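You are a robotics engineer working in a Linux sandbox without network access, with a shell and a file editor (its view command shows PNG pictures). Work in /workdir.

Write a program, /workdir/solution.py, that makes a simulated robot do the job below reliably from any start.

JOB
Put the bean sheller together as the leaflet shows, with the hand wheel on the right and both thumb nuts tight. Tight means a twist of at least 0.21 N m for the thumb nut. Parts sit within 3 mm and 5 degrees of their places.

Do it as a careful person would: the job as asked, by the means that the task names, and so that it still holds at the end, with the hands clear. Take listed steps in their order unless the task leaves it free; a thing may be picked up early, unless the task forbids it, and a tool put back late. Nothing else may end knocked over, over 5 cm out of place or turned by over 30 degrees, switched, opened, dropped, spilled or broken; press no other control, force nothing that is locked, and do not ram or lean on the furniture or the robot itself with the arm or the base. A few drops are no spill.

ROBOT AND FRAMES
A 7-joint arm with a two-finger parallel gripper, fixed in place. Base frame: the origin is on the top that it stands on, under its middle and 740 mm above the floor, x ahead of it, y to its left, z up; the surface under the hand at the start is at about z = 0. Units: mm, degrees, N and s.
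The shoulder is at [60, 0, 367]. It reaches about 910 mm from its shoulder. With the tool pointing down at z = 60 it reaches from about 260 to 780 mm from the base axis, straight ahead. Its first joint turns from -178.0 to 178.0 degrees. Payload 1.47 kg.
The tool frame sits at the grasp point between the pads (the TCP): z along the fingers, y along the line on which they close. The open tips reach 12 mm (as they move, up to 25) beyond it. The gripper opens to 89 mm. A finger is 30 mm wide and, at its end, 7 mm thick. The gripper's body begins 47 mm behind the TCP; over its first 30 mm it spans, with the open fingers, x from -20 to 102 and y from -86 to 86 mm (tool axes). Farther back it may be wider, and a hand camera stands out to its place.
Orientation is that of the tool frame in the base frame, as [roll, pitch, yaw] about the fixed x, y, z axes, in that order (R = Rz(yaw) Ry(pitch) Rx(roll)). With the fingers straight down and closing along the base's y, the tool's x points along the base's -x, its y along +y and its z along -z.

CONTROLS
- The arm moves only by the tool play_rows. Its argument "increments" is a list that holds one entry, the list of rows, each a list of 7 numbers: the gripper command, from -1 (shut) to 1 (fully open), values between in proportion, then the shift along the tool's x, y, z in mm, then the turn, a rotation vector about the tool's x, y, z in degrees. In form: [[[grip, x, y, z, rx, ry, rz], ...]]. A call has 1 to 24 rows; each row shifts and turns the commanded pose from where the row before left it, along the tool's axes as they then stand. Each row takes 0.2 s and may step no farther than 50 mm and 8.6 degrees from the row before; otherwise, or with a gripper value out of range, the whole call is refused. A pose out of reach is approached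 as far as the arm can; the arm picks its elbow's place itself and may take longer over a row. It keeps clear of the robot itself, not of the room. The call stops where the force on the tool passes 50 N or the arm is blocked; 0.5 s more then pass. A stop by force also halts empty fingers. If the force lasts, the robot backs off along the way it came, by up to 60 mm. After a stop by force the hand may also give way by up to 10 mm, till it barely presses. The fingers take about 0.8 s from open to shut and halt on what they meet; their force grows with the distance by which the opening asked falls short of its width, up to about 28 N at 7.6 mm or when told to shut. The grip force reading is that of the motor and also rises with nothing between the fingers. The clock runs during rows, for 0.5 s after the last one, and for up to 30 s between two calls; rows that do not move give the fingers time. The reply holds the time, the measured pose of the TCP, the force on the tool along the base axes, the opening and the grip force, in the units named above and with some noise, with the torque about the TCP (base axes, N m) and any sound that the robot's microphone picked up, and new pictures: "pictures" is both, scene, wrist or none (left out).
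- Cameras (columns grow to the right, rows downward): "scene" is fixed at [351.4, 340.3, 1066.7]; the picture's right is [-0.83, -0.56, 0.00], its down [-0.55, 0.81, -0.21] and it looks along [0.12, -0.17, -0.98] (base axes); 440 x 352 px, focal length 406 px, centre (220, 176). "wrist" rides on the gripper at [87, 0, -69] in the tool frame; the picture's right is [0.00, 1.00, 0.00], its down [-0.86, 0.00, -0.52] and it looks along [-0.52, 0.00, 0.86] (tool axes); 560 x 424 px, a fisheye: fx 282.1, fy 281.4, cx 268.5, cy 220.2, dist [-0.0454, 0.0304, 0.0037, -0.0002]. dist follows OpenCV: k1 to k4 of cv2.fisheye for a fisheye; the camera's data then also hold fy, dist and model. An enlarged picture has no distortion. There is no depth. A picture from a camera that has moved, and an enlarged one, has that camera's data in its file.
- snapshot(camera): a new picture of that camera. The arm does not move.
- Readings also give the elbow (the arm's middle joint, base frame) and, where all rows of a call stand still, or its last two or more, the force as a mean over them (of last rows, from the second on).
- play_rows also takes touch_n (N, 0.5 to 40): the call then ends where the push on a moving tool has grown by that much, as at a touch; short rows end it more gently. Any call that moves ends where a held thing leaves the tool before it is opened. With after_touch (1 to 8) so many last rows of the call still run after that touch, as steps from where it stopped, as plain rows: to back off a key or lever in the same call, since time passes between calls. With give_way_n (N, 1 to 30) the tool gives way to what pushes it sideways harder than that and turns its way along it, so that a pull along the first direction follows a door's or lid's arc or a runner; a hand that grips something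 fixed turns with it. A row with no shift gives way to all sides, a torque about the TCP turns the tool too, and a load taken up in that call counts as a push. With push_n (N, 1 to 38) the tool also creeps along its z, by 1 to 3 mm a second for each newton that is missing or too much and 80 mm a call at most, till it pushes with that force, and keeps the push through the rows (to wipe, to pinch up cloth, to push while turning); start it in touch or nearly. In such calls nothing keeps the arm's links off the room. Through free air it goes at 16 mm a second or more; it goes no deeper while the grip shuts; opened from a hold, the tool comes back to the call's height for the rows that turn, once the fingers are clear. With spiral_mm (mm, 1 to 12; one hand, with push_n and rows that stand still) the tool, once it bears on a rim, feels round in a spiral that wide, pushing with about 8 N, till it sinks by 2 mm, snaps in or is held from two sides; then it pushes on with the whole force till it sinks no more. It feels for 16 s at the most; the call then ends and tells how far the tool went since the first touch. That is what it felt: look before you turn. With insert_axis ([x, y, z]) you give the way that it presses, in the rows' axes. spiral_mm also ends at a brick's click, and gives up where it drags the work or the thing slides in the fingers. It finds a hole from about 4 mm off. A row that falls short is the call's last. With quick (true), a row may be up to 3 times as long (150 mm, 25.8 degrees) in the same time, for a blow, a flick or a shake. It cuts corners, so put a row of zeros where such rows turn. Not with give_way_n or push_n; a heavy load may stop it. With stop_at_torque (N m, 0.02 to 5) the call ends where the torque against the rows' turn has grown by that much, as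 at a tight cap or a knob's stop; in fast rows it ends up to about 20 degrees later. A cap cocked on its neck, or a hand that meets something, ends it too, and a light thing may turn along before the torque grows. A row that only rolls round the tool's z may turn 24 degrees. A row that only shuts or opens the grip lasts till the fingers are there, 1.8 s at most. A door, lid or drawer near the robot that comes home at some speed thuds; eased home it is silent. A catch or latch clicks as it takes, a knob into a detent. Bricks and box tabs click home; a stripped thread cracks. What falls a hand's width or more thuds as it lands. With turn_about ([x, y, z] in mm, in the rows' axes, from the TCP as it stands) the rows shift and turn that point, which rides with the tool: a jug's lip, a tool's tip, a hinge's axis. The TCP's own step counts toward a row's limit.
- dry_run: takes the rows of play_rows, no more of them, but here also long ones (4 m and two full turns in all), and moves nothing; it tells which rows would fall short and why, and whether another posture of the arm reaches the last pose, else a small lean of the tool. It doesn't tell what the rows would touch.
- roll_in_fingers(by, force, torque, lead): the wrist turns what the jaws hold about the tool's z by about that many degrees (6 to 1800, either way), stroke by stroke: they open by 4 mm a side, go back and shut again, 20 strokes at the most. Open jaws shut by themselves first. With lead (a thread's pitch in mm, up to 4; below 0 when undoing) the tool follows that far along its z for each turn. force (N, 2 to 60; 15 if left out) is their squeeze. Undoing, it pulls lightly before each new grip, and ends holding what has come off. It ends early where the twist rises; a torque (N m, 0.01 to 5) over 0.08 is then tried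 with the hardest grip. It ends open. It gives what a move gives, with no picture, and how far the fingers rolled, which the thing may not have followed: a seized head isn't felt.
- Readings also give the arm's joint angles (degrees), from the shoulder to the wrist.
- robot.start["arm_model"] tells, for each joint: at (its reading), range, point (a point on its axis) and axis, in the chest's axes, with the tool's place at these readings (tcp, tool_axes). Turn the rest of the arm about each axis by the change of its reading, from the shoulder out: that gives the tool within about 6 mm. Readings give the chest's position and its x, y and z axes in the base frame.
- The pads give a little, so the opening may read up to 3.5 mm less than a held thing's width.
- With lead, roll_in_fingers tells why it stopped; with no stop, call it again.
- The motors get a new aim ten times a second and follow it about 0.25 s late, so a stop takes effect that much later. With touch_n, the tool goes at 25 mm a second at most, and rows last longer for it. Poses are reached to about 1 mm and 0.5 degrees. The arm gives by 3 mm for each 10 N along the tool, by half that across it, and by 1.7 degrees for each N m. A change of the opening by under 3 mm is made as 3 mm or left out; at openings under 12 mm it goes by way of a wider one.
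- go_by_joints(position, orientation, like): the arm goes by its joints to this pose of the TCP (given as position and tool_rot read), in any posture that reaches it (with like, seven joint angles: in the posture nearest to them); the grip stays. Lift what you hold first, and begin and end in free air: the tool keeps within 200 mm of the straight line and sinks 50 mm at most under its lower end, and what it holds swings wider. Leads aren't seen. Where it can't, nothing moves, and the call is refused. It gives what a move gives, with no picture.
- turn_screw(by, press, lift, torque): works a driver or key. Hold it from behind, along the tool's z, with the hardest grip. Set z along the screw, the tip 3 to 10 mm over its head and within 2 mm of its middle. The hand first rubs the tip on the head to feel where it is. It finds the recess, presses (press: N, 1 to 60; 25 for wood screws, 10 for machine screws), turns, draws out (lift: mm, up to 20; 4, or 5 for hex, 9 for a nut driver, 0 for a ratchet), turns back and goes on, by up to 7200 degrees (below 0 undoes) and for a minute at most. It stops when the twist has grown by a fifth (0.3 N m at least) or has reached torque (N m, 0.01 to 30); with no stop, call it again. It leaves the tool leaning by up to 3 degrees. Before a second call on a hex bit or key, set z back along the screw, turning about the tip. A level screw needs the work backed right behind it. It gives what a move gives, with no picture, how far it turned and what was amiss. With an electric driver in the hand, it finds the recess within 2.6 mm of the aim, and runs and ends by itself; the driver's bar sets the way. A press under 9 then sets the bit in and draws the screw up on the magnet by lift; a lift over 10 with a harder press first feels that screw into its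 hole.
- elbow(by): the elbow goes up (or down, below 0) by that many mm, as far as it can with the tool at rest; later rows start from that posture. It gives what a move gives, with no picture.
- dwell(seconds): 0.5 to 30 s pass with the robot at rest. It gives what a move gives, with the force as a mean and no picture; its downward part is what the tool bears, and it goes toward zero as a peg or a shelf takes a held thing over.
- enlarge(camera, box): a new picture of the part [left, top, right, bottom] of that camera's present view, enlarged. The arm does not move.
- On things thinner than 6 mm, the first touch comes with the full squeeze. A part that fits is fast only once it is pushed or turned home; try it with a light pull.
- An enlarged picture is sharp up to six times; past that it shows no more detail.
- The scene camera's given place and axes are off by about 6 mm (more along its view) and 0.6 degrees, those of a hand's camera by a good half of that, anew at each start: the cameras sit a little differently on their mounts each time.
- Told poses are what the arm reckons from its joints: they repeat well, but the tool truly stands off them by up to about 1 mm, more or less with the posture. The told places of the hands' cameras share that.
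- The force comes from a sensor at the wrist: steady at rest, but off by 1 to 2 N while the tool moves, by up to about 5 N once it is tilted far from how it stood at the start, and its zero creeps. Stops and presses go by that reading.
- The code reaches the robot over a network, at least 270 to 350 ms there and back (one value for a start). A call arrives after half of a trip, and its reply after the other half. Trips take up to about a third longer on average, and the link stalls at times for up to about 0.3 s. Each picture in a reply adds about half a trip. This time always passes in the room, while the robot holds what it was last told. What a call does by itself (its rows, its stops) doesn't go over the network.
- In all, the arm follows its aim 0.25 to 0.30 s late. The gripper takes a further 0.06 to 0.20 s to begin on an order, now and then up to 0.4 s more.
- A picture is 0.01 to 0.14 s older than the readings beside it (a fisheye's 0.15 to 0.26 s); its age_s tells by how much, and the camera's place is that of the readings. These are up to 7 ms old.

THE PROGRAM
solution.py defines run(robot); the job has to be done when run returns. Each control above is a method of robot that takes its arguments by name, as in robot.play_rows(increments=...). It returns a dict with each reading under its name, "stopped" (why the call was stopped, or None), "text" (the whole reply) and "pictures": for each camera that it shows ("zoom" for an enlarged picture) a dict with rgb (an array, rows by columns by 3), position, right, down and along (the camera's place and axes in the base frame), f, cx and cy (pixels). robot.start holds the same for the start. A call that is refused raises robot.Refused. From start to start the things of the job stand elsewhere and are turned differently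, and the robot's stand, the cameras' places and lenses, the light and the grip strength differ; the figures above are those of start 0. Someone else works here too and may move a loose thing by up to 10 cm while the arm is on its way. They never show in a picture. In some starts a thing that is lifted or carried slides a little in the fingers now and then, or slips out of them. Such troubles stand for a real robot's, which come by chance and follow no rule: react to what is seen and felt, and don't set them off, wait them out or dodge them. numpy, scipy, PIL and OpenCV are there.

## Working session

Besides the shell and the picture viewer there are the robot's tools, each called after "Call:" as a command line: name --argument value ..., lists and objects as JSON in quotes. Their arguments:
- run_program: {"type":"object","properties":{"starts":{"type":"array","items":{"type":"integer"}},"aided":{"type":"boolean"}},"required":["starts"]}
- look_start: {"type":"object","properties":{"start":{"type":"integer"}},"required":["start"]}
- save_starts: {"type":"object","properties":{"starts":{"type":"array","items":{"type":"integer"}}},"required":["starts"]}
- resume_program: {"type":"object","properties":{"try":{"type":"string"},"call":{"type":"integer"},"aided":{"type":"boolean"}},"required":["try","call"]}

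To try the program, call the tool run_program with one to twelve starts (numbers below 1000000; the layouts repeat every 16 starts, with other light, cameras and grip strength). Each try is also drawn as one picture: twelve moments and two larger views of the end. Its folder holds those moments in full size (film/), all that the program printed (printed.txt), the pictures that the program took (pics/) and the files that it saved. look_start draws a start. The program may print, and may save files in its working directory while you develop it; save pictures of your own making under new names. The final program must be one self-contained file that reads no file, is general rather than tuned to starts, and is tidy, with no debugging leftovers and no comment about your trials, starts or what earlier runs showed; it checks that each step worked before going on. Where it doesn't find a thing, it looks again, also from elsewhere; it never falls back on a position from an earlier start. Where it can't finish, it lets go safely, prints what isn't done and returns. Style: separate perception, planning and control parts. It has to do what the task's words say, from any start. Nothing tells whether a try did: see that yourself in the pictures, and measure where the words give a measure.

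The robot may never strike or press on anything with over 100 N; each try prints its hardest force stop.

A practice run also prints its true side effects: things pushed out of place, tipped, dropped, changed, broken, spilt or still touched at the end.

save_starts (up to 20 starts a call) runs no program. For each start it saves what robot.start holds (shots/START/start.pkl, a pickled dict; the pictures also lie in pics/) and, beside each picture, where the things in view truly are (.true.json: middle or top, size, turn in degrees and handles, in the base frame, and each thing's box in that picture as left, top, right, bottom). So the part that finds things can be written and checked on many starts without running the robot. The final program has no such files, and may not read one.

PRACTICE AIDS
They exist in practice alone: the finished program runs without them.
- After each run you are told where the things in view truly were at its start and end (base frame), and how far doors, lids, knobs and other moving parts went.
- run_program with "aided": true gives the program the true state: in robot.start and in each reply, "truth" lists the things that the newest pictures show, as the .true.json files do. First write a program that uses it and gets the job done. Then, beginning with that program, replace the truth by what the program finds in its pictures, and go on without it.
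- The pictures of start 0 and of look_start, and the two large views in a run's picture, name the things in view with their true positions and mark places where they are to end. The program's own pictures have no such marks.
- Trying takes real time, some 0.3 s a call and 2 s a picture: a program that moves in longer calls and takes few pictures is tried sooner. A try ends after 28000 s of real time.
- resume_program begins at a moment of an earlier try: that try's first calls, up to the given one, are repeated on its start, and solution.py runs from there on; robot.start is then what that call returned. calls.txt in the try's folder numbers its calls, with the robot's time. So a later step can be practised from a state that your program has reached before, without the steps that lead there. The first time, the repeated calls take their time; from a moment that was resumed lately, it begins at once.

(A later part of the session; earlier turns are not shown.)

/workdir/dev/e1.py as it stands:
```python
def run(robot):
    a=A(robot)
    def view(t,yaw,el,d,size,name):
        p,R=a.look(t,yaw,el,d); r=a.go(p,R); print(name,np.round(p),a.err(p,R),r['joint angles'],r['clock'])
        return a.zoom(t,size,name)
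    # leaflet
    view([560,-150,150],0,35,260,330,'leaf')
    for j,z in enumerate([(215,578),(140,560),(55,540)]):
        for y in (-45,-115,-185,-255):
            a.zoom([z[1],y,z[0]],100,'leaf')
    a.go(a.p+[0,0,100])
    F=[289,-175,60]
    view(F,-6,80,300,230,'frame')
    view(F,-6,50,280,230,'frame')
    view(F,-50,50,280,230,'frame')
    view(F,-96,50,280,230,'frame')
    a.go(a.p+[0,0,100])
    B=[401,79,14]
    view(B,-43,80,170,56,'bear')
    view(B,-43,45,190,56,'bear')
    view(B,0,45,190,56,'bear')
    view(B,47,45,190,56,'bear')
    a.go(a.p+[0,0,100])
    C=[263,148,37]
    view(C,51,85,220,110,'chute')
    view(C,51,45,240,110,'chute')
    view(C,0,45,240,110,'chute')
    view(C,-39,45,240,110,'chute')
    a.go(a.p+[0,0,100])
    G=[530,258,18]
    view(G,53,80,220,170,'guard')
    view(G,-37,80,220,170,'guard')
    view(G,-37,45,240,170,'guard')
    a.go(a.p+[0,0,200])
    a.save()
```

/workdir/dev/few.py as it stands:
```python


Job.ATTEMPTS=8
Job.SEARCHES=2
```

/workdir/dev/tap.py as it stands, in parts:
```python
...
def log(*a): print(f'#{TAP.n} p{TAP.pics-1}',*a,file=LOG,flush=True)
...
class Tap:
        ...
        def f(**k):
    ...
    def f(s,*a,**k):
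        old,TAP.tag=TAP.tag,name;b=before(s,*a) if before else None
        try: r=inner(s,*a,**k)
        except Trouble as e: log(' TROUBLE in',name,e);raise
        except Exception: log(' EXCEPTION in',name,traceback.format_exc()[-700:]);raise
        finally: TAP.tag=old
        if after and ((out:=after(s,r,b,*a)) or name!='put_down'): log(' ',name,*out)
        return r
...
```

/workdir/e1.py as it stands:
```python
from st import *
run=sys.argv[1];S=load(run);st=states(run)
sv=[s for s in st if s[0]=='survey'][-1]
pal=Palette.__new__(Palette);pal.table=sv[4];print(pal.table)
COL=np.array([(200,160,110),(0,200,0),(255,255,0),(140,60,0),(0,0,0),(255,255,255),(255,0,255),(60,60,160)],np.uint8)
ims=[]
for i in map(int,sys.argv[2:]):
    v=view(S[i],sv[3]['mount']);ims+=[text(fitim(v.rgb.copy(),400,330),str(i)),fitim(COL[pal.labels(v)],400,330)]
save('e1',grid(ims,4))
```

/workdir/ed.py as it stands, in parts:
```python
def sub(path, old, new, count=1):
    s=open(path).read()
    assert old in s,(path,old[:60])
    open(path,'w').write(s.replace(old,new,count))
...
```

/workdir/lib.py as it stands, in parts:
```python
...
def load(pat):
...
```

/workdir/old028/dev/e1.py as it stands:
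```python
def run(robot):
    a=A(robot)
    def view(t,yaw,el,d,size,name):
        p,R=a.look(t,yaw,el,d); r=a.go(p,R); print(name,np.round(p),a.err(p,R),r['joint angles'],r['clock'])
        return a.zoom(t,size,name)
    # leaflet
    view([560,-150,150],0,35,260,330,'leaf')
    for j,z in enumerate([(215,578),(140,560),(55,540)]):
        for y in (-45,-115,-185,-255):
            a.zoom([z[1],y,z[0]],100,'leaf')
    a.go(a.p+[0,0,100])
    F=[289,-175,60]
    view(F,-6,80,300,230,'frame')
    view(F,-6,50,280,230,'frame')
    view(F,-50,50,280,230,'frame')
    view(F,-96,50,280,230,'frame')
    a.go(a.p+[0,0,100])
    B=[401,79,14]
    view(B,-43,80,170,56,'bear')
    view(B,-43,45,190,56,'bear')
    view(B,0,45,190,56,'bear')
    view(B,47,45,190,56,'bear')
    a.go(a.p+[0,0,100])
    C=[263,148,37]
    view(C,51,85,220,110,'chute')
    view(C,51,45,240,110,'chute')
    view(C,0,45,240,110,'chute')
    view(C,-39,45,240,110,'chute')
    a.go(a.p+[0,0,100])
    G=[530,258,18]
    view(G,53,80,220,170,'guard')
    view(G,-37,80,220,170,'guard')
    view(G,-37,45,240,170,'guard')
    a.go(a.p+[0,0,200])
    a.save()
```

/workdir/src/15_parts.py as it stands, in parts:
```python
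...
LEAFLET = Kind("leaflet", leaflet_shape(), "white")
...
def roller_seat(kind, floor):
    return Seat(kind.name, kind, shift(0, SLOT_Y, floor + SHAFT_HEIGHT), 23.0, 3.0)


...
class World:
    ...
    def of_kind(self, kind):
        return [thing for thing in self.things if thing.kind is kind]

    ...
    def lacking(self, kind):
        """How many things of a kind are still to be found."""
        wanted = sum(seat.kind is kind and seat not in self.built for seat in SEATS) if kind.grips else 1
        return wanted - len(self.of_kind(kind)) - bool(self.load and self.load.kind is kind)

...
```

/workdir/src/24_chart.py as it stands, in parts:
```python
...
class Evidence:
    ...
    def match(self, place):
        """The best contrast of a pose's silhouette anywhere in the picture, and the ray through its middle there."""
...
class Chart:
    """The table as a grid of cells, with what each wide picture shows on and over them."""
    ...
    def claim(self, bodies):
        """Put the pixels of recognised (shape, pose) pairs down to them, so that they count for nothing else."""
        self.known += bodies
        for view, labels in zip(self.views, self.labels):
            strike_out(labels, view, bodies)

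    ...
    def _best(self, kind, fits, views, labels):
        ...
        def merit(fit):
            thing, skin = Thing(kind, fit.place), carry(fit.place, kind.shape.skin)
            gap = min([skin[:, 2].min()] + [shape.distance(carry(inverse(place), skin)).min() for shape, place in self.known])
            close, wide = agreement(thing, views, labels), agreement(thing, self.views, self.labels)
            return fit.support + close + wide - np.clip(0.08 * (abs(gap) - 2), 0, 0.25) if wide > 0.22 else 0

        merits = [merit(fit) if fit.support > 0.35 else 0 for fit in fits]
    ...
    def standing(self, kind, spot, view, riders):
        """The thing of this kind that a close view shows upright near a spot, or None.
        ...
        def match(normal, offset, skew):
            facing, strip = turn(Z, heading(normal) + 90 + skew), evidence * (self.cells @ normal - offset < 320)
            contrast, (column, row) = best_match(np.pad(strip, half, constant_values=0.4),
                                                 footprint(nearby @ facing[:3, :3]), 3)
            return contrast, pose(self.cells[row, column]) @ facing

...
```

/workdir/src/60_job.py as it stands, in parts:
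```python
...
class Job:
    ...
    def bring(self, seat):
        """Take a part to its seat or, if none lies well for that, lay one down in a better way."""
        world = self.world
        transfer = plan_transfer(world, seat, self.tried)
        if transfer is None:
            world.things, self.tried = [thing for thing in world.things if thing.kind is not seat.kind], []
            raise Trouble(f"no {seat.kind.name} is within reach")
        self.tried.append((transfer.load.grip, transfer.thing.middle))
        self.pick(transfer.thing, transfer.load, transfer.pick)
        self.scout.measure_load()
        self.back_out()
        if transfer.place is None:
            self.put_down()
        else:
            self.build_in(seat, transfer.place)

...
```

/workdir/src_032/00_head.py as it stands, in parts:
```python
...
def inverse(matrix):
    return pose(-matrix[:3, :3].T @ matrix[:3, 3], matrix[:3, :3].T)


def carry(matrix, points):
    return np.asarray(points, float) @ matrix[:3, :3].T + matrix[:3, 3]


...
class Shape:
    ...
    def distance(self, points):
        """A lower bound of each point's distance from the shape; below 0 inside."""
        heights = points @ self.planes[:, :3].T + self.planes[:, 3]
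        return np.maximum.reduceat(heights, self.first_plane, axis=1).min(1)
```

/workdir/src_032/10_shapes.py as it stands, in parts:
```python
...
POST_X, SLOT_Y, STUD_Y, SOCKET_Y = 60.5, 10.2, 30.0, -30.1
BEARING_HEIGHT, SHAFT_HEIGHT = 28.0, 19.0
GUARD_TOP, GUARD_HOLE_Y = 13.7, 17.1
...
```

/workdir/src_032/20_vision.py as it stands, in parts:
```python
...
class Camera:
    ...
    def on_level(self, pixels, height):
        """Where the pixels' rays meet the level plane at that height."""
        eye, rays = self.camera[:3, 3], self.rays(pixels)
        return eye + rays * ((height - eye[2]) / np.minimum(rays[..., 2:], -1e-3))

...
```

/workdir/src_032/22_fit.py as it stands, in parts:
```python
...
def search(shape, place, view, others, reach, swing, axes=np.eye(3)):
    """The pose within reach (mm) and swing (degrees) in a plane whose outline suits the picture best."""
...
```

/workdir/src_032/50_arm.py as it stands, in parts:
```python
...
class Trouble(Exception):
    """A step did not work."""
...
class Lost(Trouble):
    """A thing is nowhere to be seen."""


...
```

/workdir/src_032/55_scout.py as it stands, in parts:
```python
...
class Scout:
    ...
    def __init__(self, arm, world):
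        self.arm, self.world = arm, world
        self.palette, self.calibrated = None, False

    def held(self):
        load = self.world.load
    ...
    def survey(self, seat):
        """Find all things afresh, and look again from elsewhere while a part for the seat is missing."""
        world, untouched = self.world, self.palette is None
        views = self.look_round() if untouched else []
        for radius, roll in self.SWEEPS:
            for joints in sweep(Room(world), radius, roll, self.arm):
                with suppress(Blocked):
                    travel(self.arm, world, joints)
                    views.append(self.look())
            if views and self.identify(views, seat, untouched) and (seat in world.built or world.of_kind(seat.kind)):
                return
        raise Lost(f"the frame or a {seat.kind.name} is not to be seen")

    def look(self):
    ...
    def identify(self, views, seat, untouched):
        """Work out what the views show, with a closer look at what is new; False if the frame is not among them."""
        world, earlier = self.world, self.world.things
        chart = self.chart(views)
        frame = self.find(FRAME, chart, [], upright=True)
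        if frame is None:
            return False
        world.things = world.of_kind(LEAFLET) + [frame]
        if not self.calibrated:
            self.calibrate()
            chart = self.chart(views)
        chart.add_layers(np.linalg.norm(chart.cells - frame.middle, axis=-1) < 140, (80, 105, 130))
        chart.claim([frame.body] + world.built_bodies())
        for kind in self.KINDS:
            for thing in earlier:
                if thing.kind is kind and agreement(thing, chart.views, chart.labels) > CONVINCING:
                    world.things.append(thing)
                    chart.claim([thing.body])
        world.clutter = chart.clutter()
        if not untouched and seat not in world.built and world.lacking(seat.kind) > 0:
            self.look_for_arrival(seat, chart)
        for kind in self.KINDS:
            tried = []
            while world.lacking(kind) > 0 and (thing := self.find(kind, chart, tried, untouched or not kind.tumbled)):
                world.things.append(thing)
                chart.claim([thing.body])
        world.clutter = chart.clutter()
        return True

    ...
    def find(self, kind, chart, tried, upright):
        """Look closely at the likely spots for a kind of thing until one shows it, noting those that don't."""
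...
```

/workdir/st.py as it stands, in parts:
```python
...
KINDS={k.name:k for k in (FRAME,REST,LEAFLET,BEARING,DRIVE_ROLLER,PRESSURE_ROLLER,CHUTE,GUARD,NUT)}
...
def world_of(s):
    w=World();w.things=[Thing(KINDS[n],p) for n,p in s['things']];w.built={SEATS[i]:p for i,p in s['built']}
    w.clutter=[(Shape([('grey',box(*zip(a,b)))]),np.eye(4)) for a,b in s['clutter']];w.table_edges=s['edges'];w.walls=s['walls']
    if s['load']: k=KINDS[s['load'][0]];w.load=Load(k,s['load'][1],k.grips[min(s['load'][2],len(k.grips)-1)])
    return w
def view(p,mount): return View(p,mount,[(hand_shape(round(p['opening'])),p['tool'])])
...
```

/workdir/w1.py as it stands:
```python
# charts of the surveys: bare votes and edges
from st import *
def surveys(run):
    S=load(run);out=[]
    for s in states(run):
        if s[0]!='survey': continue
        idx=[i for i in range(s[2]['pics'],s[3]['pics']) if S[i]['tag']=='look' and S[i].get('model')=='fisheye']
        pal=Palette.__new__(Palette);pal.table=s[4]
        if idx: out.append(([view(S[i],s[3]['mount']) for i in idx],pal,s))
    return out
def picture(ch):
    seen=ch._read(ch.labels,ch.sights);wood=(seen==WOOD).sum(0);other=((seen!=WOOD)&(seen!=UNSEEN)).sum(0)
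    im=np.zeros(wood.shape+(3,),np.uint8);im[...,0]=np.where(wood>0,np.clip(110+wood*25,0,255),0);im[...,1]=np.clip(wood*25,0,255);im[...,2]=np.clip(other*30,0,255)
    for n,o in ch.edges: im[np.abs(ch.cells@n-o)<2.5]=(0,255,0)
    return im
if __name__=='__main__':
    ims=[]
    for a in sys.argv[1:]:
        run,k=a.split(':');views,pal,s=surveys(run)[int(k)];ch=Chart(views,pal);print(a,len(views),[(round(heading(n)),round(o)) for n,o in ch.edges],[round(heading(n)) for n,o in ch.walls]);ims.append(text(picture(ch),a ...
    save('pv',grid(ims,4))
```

```bash
cd /workdir && cat replay.py; cat mock.py | head -70; cat ed.py
```

```text
# offline check of Chart.recognise on the zoom pictures of the survey datasets
exec(open('ds.py').read().split("if __name__")[0])
n=sys.argv[1];V,T,S=survey_of(n);pal=Palette(V);ch=Chart(V,pal);ch.claim([l.body for l in ch.leaflets()])
th=[thing_of(t) for t in T if t['name'] in KN]
Zs=[view_of(p) for p in S if p.get('model')!='fisheye' and 'tool' in p or (p.get('model')!='fisheye' and p['position'][2]<600)]
print(len(Zs),Zs[0].size)
for k in (FRAME,)+Scout.KINDS:
    for t in [t for t in th if t.kind is k]:
        c=[v for v in Zs if v.shows(v.project(carry(t.place,k.shape.corners)),5).all()]
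        if c:
            v=max(c,key=lambda v:v.pixels_per_mm(t.middle));t0=time.time()
            r=ch.recognise(k,circle(t.middle+(8,5,0),10),v,lambda p:[])
            print(k.name,f'{time.time()-t0:.1f}s',None if r is None else ((r.middle-t.middle).round(),round(heading(r.place[:3,0])-heading(t.place[:3,0])),round(r.place[2,2],1)))
        ch.claim([t.body])
# kinematic smoke test of the job logic
import sys,os,glob,pickle
src=''.join(open(f).read() for f in sorted(glob.glob('src/*.py'))+['dev/tap.py','dev/truth.py']);exec(compile(src,'sol','exec'))
class Refused(Exception): pass
class Mock:
    Refused=Refused
    def __init__(s,n):
        S=pickle.load(open(glob.glob(f'runs/01[14]_start{96+n}/shots.pkl')[0],'rb'));s.tr=list({(t['name'],tuple(t['centre'])):t for p in S for t in p.get('truth') or []}.values())
        s.pic=[p for p in S if p.get('model')=='fisheye'][0];s.q=TUCKED.copy();s.T=forward(s.q)[0];s.w=88.7;s.mz=0;s.turned=0;s.t=0;s.start=s.rep();s.start['pictures']={'wrist':s.p()}
    def p(s):
        C=s.T@CAMERA_ON_TOOL;return dict(s.pic,position=C[:3,3],right=C[:3,0],down=C[:3,1],along=C[:3,2])
    def rep(s,st=None): return {'clock':round(s.t),'position':s.T[:3,3],'tool_rot':Rotation.from_matrix(s.T[:3,:3]).as_euler('xyz',degrees=True),'joint angles':s.q,'force':[0,0,0],'moment':[0,0,s.mz],'grip_width':s.w,'stopped':st,'text':''}
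    def play_rows(s,increments,**k):
        rows=increments[0];assert 1<=len(rows)<=24;s.t+=.8
        for r in rows:
            assert np.linalg.norm(r[1:4])<=50 and (np.linalg.norm(r[4:])<=8.6 or (abs(r[6])<=24 and r[4]==r[5]==0)),r
            s.T=s.T@twist(np.r_[r[1:4],np.radians(r[4:])]);q=posture(s.T,s.q);s.t+=.2
            if q is None: log('UNREACHABLE',s.T[:3,3])
            else:
                if np.abs(q-s.q).max()>40: log('JUMP',s.q.round(),q.round())
                s.q=q
            s.w=max((r[0]+1)*44.4,WIDTH[0] if r[0]==-1 else 0)
        s.mz=.4 if rows[0][6]==3 and s.turned>1500 else 0
        if s.mz: s.turned=0
        if 'stop_at_torque' in k:
            s.turned+=sum(r[6] for r in rows)
            if s.turned>1500: return s.rep('torque amount asked')
        return s.rep()
    def go_by_joints(s,position,orientation,like): s.q=np.array(like);s.T=forward(s.q)[0];s.t+=3;return s.rep()
    def dwell(s,seconds): s.t+=1;return s.rep()
    def snapshot(s,camera): return {'pictures':{'wrist':s.p()},'truth':s.tr}
    def enlarge(s,camera,box): return {'pictures':{'zoom':s.p()},'truth':s.tr}
WIDTH=[0]
_pick=Job.pick
def pick(s,th,g,st): WIDTH[0]=g.grip.width;return _pick(s,th,g,st)
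Job.pick=pick
search=lambda shape,place,*a,**k:place
def refine(shape,start,*a,**k): return Fit(start,.8,np.eye(6))
calibrate=lambda shape,place,views:(np.eye(4),place)
for n in eval(sys.argv[1]):
    LOG=open(f'v/mock{n}.txt','w');t0=time.time();run(Mock(n));print(n,round(time.time()-t0),os.popen(f'grep -E "TROUBLE|JUMP|UNREACH|Error|END|put_down" v/mock{n}.txt | cut -c1-150| uniq | head -6').read())
def sub(path, old, new, count=1):
    s=open(path).read()
    assert old in s,(path,old[:60])
    open(path,'w').write(s.replace(old,new,count))
def between(path,start,end,new):
    s=open(path).read();i=s.index(start);j=s.index(end,i) if end else len(s)
    open(path,'w').write(s[:i]+new+s[j:])
```

```bash
cd /workdir && python3 - <<'E'
from ed import *
sub('src/24_chart.py','''            return fit.support + close + wide - np.clip(0.08 * (abs(gap) - 2), 0, 0.25) if wide > 0.22 else 0
''','''            possible = wide > 0.22 and gap > -4.5
            return possible * (fit.support + close + wide - np.clip(0.08 * (abs(gap) - 2), 0, 0.25))
''')
E
cat > rs.py <<'E'
# replay of the first survey's recognition: for every close picture of the survey try every kind still lacking
from w1 import *
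import lib
ROWS=[];_ag=agreement
def agreement(*a):
    r=_ag(*a);ROWS.append(r);return r
lib.agreement=agreement
FITS=[];_b=Chart._best
def _best(s,kind,fits,views,labels): FITS[:]=fits;ROWS.clear();return _b(s,kind,fits,views,labels)
Chart._best=_best
import re
for run in sys.argv[1:]:
    S=load(run);views,pal,s=surveys(run)[0];after=world_of(s[3]);ch=Chart(views,pal);ch.claim([t.body for t in after.of_kind(LEAFLET)]);out=[]
    for line in open(f'runs/{run}/log.txt'):
        if ' survey ' in line: break
        m=re.match(r'#\d+ p(\d+)\s+_best (\D+) (\d) (\[.*?\])?.*-> (\S+)',line)
        if not m or m[3]!='1': continue
        kind=KINDS[m[2]];v=view(S[int(m[1])],s[3]['mount']);was=m[5]!='None'
        spot=np.array(m[4][1:-1].split(),float) if m[4] else v.on_level((v.size-1)/2,10)
        th=ch.standing(kind,spot+(4,-3,0),v,lambda p:[]);good=[f for f in FITS if f.support>.35]
        rows=sorted(((f.support+c+d,f.support,c,d,f) for f,c,d in zip(good,ROWS[0::2],ROWS[1::2])),reverse=True,key=lambda r:r[0])[:1]
        gap=min([9]+[sh.distance(carry(inverse(p)@rows[0][4].place,kind.shape.skin)).min() for sh,p in ch.known]) if rows else 9
        if bool(th)!=was or (rows and (not was or rows[0][0]<1.7 or gap<-2.5)): out.append(f'{"DIFF " if bool(th)!=was else ""}{kind.name} p{m[1]} was {was} {np.round(rows[0][:4],2) if rows else ""} gap {gap:.1f}')
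        if was: ch.claim([min(after.of_kind(kind),key=lambda t:np.linalg.norm(t.middle-spot)).body])
    print(run,*out,sep='\n   ',flush=True)
E
L=$(ls runs | grep -E "^03[124]_"); A=$(echo "$L" | awk 'NR%2'); B=$(echo "$L" | awk 'NR%2==0'); timeout 570 python3 rs.py $A > /tmp/a.txt 2>&1 & timeout 570 python3 rs.py $B > /tmp/b.txt 2>&1; wait; cat /tmp/a.txt /tmp/b.txt
```

```text
031_start176
031_start178
031_start180
032_start182
032_start184
   DIFF pressure roller p18 was True [1.26 0.37 0.77 0.13] gap -1.5
   roller rest p19 was True [1.5  0.48 0.42 0.6 ] gap 9.0
032_start186
   roller rest p22 was True [1.67 0.54 0.46 0.66] gap -0.4
032_start188
034_start200
034_start202
   roller rest p22 was True [1.66 0.54 0.43 0.69] gap -0.2
034_start204
034_start207
031_start177
031_start179
031_start181
032_start183
032_start185
032_start187
032_start189
034_start201
034_start203
034_start206
034_start209
```

```bash
cd /workdir && grep -h "_best pressure" runs/03[124]_*/log.txt | cut -c1-130; python3 e1.py 032_start184 18 5 6 7
```

```text
#63 p18   _best pressure roller 1 [ 345. -119.   13.] 0.77 0.87 0.79 t0 | 0.40 0.77 0.36 t0 -> t0 -0 1 0 1 0
#62 p18   _best pressure roller 1 [326. -70.  14.] 0.70 0.83 0.80 t0 -> t0 -1 2 -0 0 0
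#64 p18   _best pressure roller 1 [ 248. -102.   14.] 0.70 0.81 0.79 t0 | 0.46 0.77 0.32 t0 -> t0 0 -0 0 0 0
#59 p16   _best pressure roller 1 [ 251. -393.   13.] 0.69 0.95 0.79 t0 | 0.49 0.71 0.17 t0 -> t0 -0 0 -0 0 0
#64 p18   _best pressure roller 1 [623. 308.  14.]  -> None
#67 p19   _best pressure roller 1 [634. 299.  14.]  -> None
#70 p20   _best pressure roller 1 [660. 305.  14.]  -> None
#70 p20   _best pressure roller 3 [661. 296.  15.]  -> None
#74 p21   _best pressure roller 1 [ 401. -120.   14.] 0.78 0.91 0.87 t0 | 0.45 0.83 0.36 t0 -> t0 1 0 -0 -0 0
#65 p18   _best pressure roller 1 [ 249. -212.   14.] 0.72 0.83 0.86 t0 -> t0 0 0 -0 -0 0
#58 p16   _best pressure roller 1 [ 251. -382.   14.] 0.79 0.94 0.83 t0 | 0.39 0.75 0.35 t0 -> t0 0 -0 -0 -0 0
#63 p18   _best pressure roller 1 [539. 319.  14.]  -> None
#66 p19   _best pressure roller 1 [550. 313.  14.]  -> None
#69 p20   _best pressure roller 1 [593. 320.  14.]  -> None
#69 p20   _best pressure roller 3 [578. 317.  58.]  -> None
#73 p21   _best pressure roller 1 [ 303. -118.   14.] 0.76 0.81 0.84 t0 | 0.44 0.77 0.54 t0 -> t0 -0 -1 -0 0 0
#64 p18   _best pressure roller 1 [494. 376.  14.] 0.46 0.77 0.09 t0 | 0.37 0.73 0.05 t0 -> t0 209 473 -22 -46 0 BAD
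#509 p96   _best pressure roller 3 [313. -46.  37.] 0.72 0.88 0.82 t2 | 0.70 0.88 0.82 t0 -> t2 -1 0 1 0 2
#65 p18   _best pressure roller 1 [488. 227.  14.]  -> None
#68 p19   _best pressure roller 1 [461. 270.  14.]  -> None
#71 p20   _best pressure roller 1 [488. 217.  14.]  -> None
#71 p20   _best pressure roller 3 [481. 235.  73.]  -> None
#74 p21   _best pressure roller 1 [486. 245.  14.]  -> None
#77 p22   _best pressure roller 1 [473. 261.  14.]  -> None
#80 p23   _best pressure roller 1 [482. 232.  14.]  -> None
#80 p23   _best pressure roller 3 [484. 253.  19.]  -> None
#84 p24   _best pressure roller 1 [ 206. -370.   14.] 0.75 0.88 0.85 t0 | 0.39 0.59 0.30 t0 -> t0 -1 -1 -0 -0 0
#63 p18   _best pressure roller 1 [538. 200.  14.]  -> None
#66 p19   _best pressure roller 1 [565. 227.  14.]  -> None
#69 p20   _best pressure roller 1 [564. 231.  14.]  -> None
#69 p20   _best pressure roller 3 [547. 223.  32.]  -> None
#72 p21   _best pressure roller 1 [272. -85.  14.] 0.78 0.85 0.82 t0 | 0.40 0.79 0.37 t0 -> t0 0 1 -0 0 0
#63 p18   _best pressure roller 1 [ 148. -229.   14.] 0.69 0.89 0.82 t0 | 0.44 0.85 0.55 t0 -> t0 1 1 -0 1 0
#63 p18   _best pressure roller 1 [341. -97.  14.] 0.78 0.85 0.84 t0 | 0.38 0.79 0.41 t0 -> t0 1 0 -0 0 0
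#63 p18   _best pressure roller 1 [410. 379.  14.]  -> None
#66 p19   _best pressure roller 1 [386. 418.  14.]  -> None
#69 p20   _best pressure roller 1 [414. 380.  14.]  -> None
#69 p20   _best pressure roller 3 [397. 409.  33.]  -> None
#73 p21   _best pressure roller 1 [259. -93.  13.] 0.77 0.84 0.81 t0 | 0.55 0.79 0.19 t0 -> t0 0 1 -0 -0 0
#65 p18   _best pressure roller 1 [246. 360.  14.]  -> None
#68 p19   _best pressure roller 1 [284. 391.  14.]  -> None
#71 p20   _best pressure roller 1 [280. 391.  14.]  -> None
#71 p20   _best pressure roller 3 [257. 360.  41.]  -> None
#75 p21   _best pressure roller 1 [304. -41.  14.] 0.79 0.80 0.77 t0 | 0.55 0.76 0.21 t0 -> t0 1 -1 -0 1 0
#66 p18   _best pressure roller 1 [475. 256.  14.]  -> None
#69 p19   _best pressure roller 1 [462. 269.  14.]  -> None
#72 p20   _best pressure roller 1 [487. 217.  14.]  -> None
#72 p20   _best pressure roller 3 [485. 237.  15.]  -> None
#76 p21   _best pressure roller 1 [ 212. -364.   14.] 0.72 0.92 0.87 t0 | 0.39 0.82 0.14 t0 -> t0 -0 -1 -0 0 0
#66 p18   _best pressure roller 1 [555. 213.  14.]  -> None
#69 p19   _best pressure roller 1 [551. 248.  14.]  -> None
#72 p20   _best pressure roller 1 [562. 229.  14.]  -> None
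#72 p20   _best pressure roller 3 [535. 208.  39.]  -> None
#75 p21   _best pressure roller 1 [270. -86.  14.] 0.80 0.83 0.78 t0 | 0.42 0.83 0.20 t0 -> t0 -1 -0 0 1 0
#63 p18   _best pressure roller 1 [ 152. -224.   14.] 0.73 0.87 0.77 t0 | 0.44 0.83 0.48 t0 -> t0 1 0 0 0 0
#62 p18   _best pressure roller 1 [340. -99.  14.] 0.76 0.87 0.84 t0 | 0.36 0.81 0.43 t0 -> t0 0 -0 0 0 0
#64 p18   _best pressure roller 1 [381. 411.  14.]  -> None
#67 p19   _best pressure roller 1 [381. 409.  14.]  -> None
#70 p20   _best pressure roller 1 [402. 419.  14.]  -> None
#70 p20   _best pressure roller 3 [418. 410.  35.]  -> None
#74 p21   _best pressure roller 1 [383. -34.  14.] 0.80 0.91 0.76 t0 | 0.40 0.81 0.35 t0 -> t0 0 1 -0 1 0
#65 p18   _best pressure roller 1 [222. 368.  14.]  -> None
#68 p19   _best pressure roller 1 [243. 375.  14.]  -> None
#71 p20   _best pressure roller 1 [259. 390.  14.]  -> None
#71 p20   _best pressure roller 3 [254. 383.  33.]  -> None
#75 p21   _best pressure roller 1 [294. -52.  14.] 0.75 0.82 0.73 t0 | 0.44 0.78 0.30 t0 -> t0 -0 -0 -0 -1 0
#64 p18   _best pressure roller 1 [221. 568.  14.]  -> None
#67 p19   _best pressure roller 1 [210. 616.  14.]  -> None
#70 p20   _best pressure roller 1 [210. 598.  14.]  -> None
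#70 p20   _best pressure roller 3 [210. 587.  24.]  -> None
#74 p21   _best pressure roller 1 [326. -71.  14.] 0.70 0.85 0.81 t0 | 0.39 0.82 0.41 t0 -> t0 -1 0 -0 1 0
[ 0.2  -0.37]
```

View /workdir/v/e1.png

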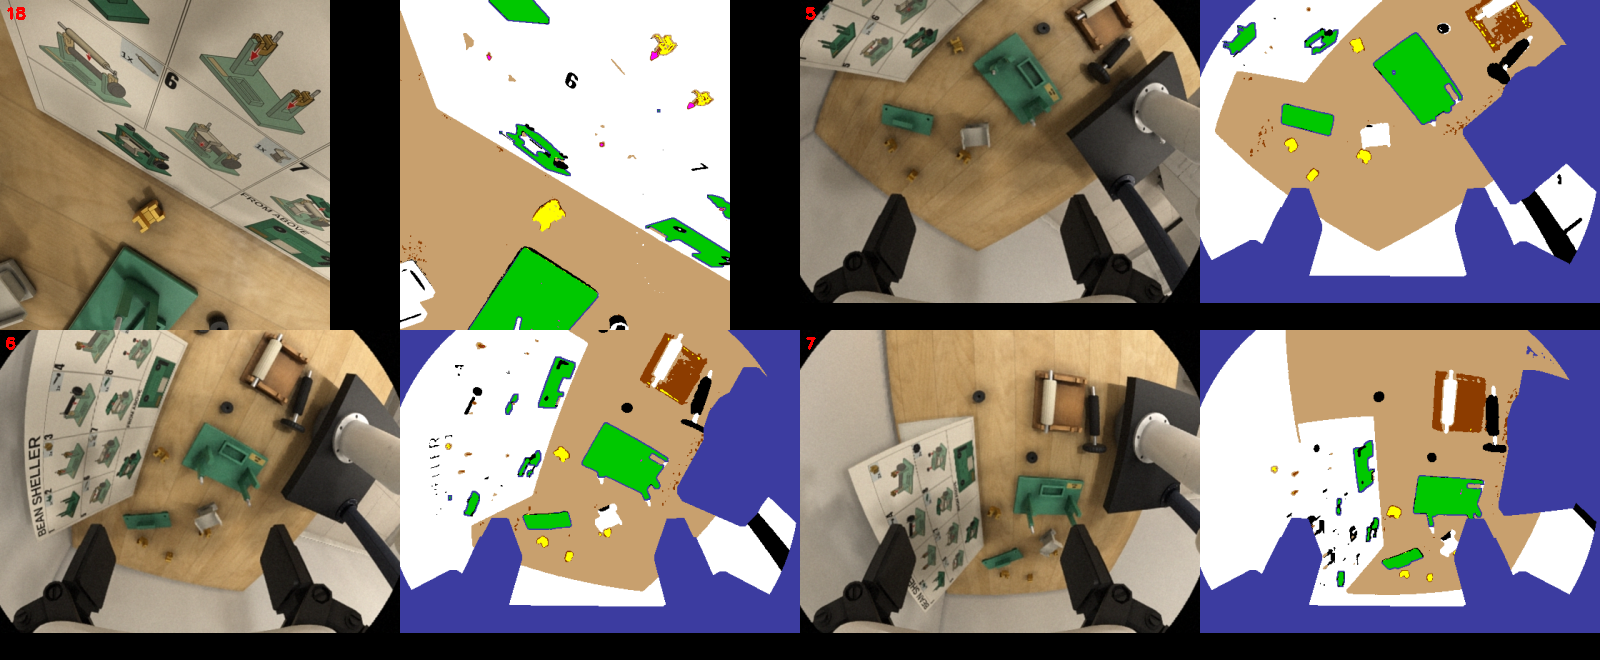

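```bash
cd /workdir && python3 - <<'E'
from ed import *
sub('src/55_scout.py','''        """Find all things afresh, and look again from elsewhere while a part for the seat is missing."""
        world, untouched = self.world, self.palette is None
''','''        """Find all things afresh, and look again from elsewhere while a part of the seat's kind is missing."""
        world, untouched, frame_seen = self.world, self.palette is None, False
''')
sub('src/55_scout.py','''            if views and self.identify(views, seat, untouched) and (seat in world.built or world.of_kind(seat.kind)):
                return
        raise Lost(f"the frame or a {seat.kind.name} is not to be seen")
''','''            frame_seen = views and self.identify(views, seat, untouched)
            if frame_seen and world.lacking(seat.kind) <= 0:
                return
        if not frame_seen or not (seat in world.built or world.of_kind(seat.kind)):
            raise Lost(f"the frame or a {seat.kind.name} is not to be seen")
''')
sub('src/55_scout.py','''        self.palette, self.calibrated = None, False

''','''        self.palette, self.calibrated, self.doubted = None, False, set()

    def doubt(self, kind):
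        """Forget the loose things of a kind, and from now on look for one more of them, in case one is mistaken."""
        self.world.things = [thing for thing in self.world.things if thing.kind is not kind]
        self.doubted.add(kind)

''')
sub('src/55_scout.py','''            tried = []
            while world.lacking(kind) > 0 and (thing := self.find(kind, chart, tried, untouched or not kind.tumbled)):
''','''            tried, upright, surplus = [], untouched or not kind.tumbled, kind is seat.kind and kind in self.doubted
            while world.lacking(kind) + surplus > 0 and (thing := self.find(kind, chart, tried, upright)):
''')
sub('src/60_job.py','''            world.things, self.tried = [thing for thing in world.things if thing.kind is not seat.kind], []
            raise Trouble(f"no {seat.kind.name} is within reach")
''','''            self.scout.doubt(seat.kind)
            self.tried.clear()
            raise Lost(f"no {seat.kind.name} is within reach")
''')
sub('src/50_arm.py','"""A thing is nowhere to be seen."""','"""A thing is nowhere to be seen, or out of reach."""')
E
./lg.sh 034 204 "SEAT right upper" 42 240; echo; grep -B8 -A8 "force on" runs/034_start200/log.txt | cut -c1-240
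```

```text
#347 p61 SEAT right upper bearing 491.8
#358 p63 pick [424 145 14.] lean 0 tilt 10 cost 0.2 spare 20 w 19.1 18.6 [23 -10 -1 158 -2 21 5.]
#360 p64 measure_load [-0.2 0.3 -1.3 -0.4 0 -0 ] [0.75]
#364 p65 measure_load [0.6 -0 -0.6 0.1 -0.5 -0.1] [0.79]
#369 p67 align [0.1 0.1 0.2 0 0.1 -0 ] [-0.1 -0.5 0.3 -0 0 0.2] [0.79, 0.72]
#378 p67 sink_to [0.1 0 -0.9] 9
#396 p68 measure_load [0.2 -0.3 -0.1 0.2 1.3 -0.3] [0.82]
#403 p68 slide_in True aside 0.0 3.1:10 3.7:11 4.6:14/-1 5.0:17/4 5.5:20/1 6.0:22/-0 6.7:24/-3 8.0:27/-2 9.1:28/-2 10.4:28/-2 12.2:29/-3
#408 p70 inspect [-0.1 -0.7 6.9 -2.8 -0.8 0 ] 0.84 [(92.0, 3)]
#418 p70 sink_to [-0.1 0.2 0.3] 7
#426 p70 STOP play_rows the force on the tool passed its limit at 50 N (the readings are from after the stop); the c [-0.1, 0.2, 0.3] [284.3, 55.9, 125.5] 17.5
#430 p70 press_home
#433 p72 inspect [-0.3 0.7 0.1 0.4 1.2 0.2] 0.85 [(86.0, 2)]
#433 p72 SEAT pressure roller 609.4
#444 p74 pick [347 -104 38.] lean 0 tilt 0 cost 0.1 spare 24 w 27.1 27.0 [-20 -14 0 161 0 32 -101.]
#446 p75 measure_load [-0 0.1 -0.9 -0.3 0.1 0 ] [0.67, 0.66, 0.67]
#450 p76 measure_load [0.2 -0.4 -0.2 -0 0.1 0.1] [0.63, 0.65, 0.65]
#455 p78 align [-0.3 0.2 0.2 -0 -0 0 ] [0.3 0.2 -0 -0 -0 0 ] 0.79
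#471 p78 sink_to [-0.3 0.1 0.2] 16
#472 p78 lower True [-0.3 -0.2 1.3 -0 -0 0.1] [-0 -0 1.] [26 -7 0 170 -0 17 -52.]
#477 p80 inspect [-1.2 0.3 3 1.1 1 0.5] 0.69 [(91.0, 9)]
#511 p90 survey 714.6 lacking [] frame -0 0 0 -0 0 kept 5 clutter 122 230
#515 p92 inspect [-0 0.6 1.9 -1.3 0.7 0 ] 0.73 [(91.0, 9)]
#515 p92 SEAT chute 721.0
#527 p94 pick [256 608 38.] lean 0 tilt 10 cost 2.1 spare 4 w 60.2 60.0 [72 27 -0 102 0 41 1.]
#529 p95 measure_load [-1.3 -0.4 -0.5 0.1 -0.9 0.1] [0.52, 0.51, 0.53]
#534 p96 measure_load [0.8 0.7 -0.8 -0.3 -0 -0.1] [0.58, 0.57, 0.57]
#539 p98 align [-0.4 -0.3 0.8 0.2 0.1 0.1] [-0.2 -0.2 0.8 -0 -0 0 ] 0.66
#545 p98 sink_to [0.2 -0.2 0.1] 6
#546 p98 lower True [-0.2 0.6 0.2 -0.1 -0 0.1] [0 0 1.] [37 -3 -8 169 17 24 -154.]
#551 p100 inspect [-0 -0.9 0.7 -0.7 0 0.3] 0.81 [(51.0, 0)]
#551 p100 SEAT guard 776.1
#562 p102 pick [290 317 19.] lean 0 tilt 0 cost 0.0 spare 25 w 13.9 14.1 [54 -1 0 145 0 36 -51.]
#564 p103 measure_load [0.2 0.2 0.1 0.3 -0.4 -0 ] [0.81]
#568 p104 measure_load [0.2 -0.4 0.4 -0.1 0.1 -0 ] [0.77]
#573 p106 align [-0.3 0 0.1 -0.7 -0.1 0.1] [0.8 0.1 -0.3 0 -0 -0 ] [0.72, 0.85]
#585 p106 sink_to [-0.4 0.1 -0.7] 12
#586 p106 lower True [0.3 -0.8 -0.3 0.3 0.1 -0 ] [-0 -0 0.] [26 -18 -1 171 1 27 -53.]
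#591 p108 inspect [0.5 -0.3 -0.8 -0.6 -0.6 0.1] 0.71 [(119.0, 0)]
#591 p108 SEAT left thumb nut 826.2
#603 p110 pick [435 -30 9.] lean 0 tilt 0 cost 0.3 spare 21 w 27.9 28.1 [-5 -2 -0 147 -0 34 152.]
#605 p111 measure_load [0.1 -0.1 -1 0.2 0.3 -0.1] [0.85]

#429 p79   sink_to [ 0.   0.  -0.1] 19
#447 p80   measure_load [-0.4 -0.  -0.3 -0.1 -0.7 -0.1] [0.79]
#453 p80   push_down -0.5 [-4. -1. 21.] 18.8
#453 p80   push_down -0.5 [-4. -1. 21.] 18.8
#454 p80   slide_in True aside 0.0 5.0:9 5.1:11 5.7:14 6.1:17/1 6.9:19/-0 7.9:20/2 9.4:21/-1 10.7:21/-0 11.4:22/2
#458 p81   measure frame [ 0.  -0.3  0.3  0.  -0.1  0.1] [0.67, 0.66]
#459 p82   inspect [ 0.3  1.3  6.1  0.8  0.2 -0.3] 0.78 [(91.0, 1)]
#469 p82   sink_to [-0.5  0.8 -0.3] 7
#475 p82    STOP play_rows stopped in row 6: the force on the tool passed its limit at 50 N (the readings are from after the stop); the c [0.9, -0.2, 1.0] [347.0, 222.5, 126.0] 13.2
#475 p82   push_down 3.0 [-0.  0.  0.] 13.2
#479 p82   press_home
#481 p83   measure frame [ 0.2 -0.  -0.3 -0.1 -0.1 -0.1] [0.72]
#482 p84   inspect [ 0.2  0.4 -0.6  0.4  0.4  0.7] 0.82 [(86.0, 0)]
#482 p84 SEAT pressure roller 787.5
#486 p85   measure pressure roller [ 0.2 -0.9  0.4 -0.  -0.  -0. ] [0.77]
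#489 p86   measure pressure roller [-0.1  0.   0.3 -0.  -0.  -0. ] [0.77]
#493 p86   pick [315. -47.  36.] lean 0 tilt 0 cost 0.2 spare 23 w 27.1 26.8 [-10. -25.   0. 170.   0.  34.  82.]
```

```bash
cd /workdir && cat > q4.py <<'E'
import re,glob,numpy as np,collections
Z={'lower bearing':58,'upper bearing':86,'drive roller':63,'pressure roller':91,'chute':51,'guard':119,'thumb nut':122}
D=collections.defaultdict(list);S=collections.defaultdict(list)
for f in sorted(glob.glob('runs/03[124]_*/log.txt')):
    for l in open(f):
        if m:=re.search(r'SEAT (?:left |right )?(\D+) ',l): seat=m[1]
        if m:=re.search(r'  inspect \[(.*?)\] (\S+) \[(.*)\]',l):
            v=np.array(m[1].split(),float);t=re.findall(r'\((\d+)\.0, (\d+)\)',m[3])
            if len(t)==1 and abs(int(t[0][0])-Z[seat])<1.5: D[seat].append(v[2]-(int(t[0][0])-Z[seat]));S[seat].append(float(m[2]))
for k,v in D.items(): print(k,len(v),np.round([np.mean(v),np.std(v),min(v),max(v)],1),'support',np.round([np.mean(S[k]),min(S[k])],2))
E
python3 q4.py; grep -h "draw_up" runs/034*/log.txt | awk '{print $(NF-1)}' | tr '\n' ' '; grep -c "lower False" runs/034*/log.txt; grep -c "slide_in False" runs/034*/log.txt | tr '\n' ' '
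```

```text
lower bearing 44 [-0.2  0.4 -1.3  0.3] support [0.85 0.76]
drive roller 22 [0.8 0.5 0.2 2. ] support [0.68 0.64]
upper bearing 42 [-0.1  0.3 -0.7  0.9] support [0.83 0.75]
pressure roller 21 [1.4 0.5 0.6 3. ] support [0.74 0.67]
chute 20 [ 0.5  0.3 -0.2  1. ] support [0.74 0.68]
guard 20 [-1.   0.3 -1.5 -0.2] support [0.75 0.65]
thumb nut 39 [ 0.1  0.6 -1.2  1. ] support [0.82 0.74]
0.37 0.41 0.35 0.36 0.34 0.33 0.34 0.34 0.39 0.38 0.34 0.39 0.39 0.41 runs/034_start200/log.txt:4
runs/034_start201/log.txt:2
runs/034_start202/log.txt:0
runs/034_start203/log.txt:2
runs/034_start204/log.txt:1
runs/034_start206/log.txt:2
runs/034_start207/log.txt:1
runs/034_start209/log.txt:3
runs/034_start200/log.txt:0 runs/034_start201/log.txt:0 runs/034_start202/log.txt:2 runs/034_start203/log.txt:0 runs/034_start204/log.txt:0 runs/034_start206/log.txt:0 runs/034_start207/log.txt:0 runs/034_start209/log.txt:0 
```

```bash
cd /workdir && free -m | head -2; python3 - <<'E'
from ed import *
sub('src/10_shapes.py','BEARING_HEIGHT, SHAFT_HEIGHT = 28.0, 19.0','BEARING_HEIGHT, SHAFT_HEIGHT = 28.0, 19.5')
sub('src/15_parts.py','floor + SHAFT_HEIGHT), 23.0, 3.0)','floor + SHAFT_HEIGHT), 22.5, 3.0)')
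E
echo -e "\n\nJob.ATTEMPTS=10\nJob.SEARCHES=2" > dev/few.py; python3 build.py dev/tap.py dev/few.py && timeout 400 python3 mock.py "[1]"
```

```text
               total        used        free      shared  buff/cache   available
Mem:            3984         350        2621          13        1241        3634
The bean sheller is assembled and both thumb nuts are tight.
1 36 #202 p38 JUMP [ 74.  -2.  -4. 162.   2.  28.   7.] [123.  -0. -54. 162.   2.  25.   7.]
#205 p38 JUMP [117.   9. -42. 162.  23.  20.  -8.] [161.  10. -85. 162.  25.  27. -10.]
#205 p38 JUMP [161.  10. -85. 162.  25.  27. -10.] [127. -11. -62. 161. -17.  32.  20.]
#216 p39   put_down [ 60. 400.  14.] lean 0 tilt 8
#277 p49 JUMP [  33.   -4.  -46.  163.   19.   55. -165.] [ -90.    5.   79.  165.   20.   48. -165.]
#283 p50 JUMP [-116.   50.   90.  159.  -33.   68. -121.] [ -11.   -7.   -5.  156.   16.   66. -165.]
```

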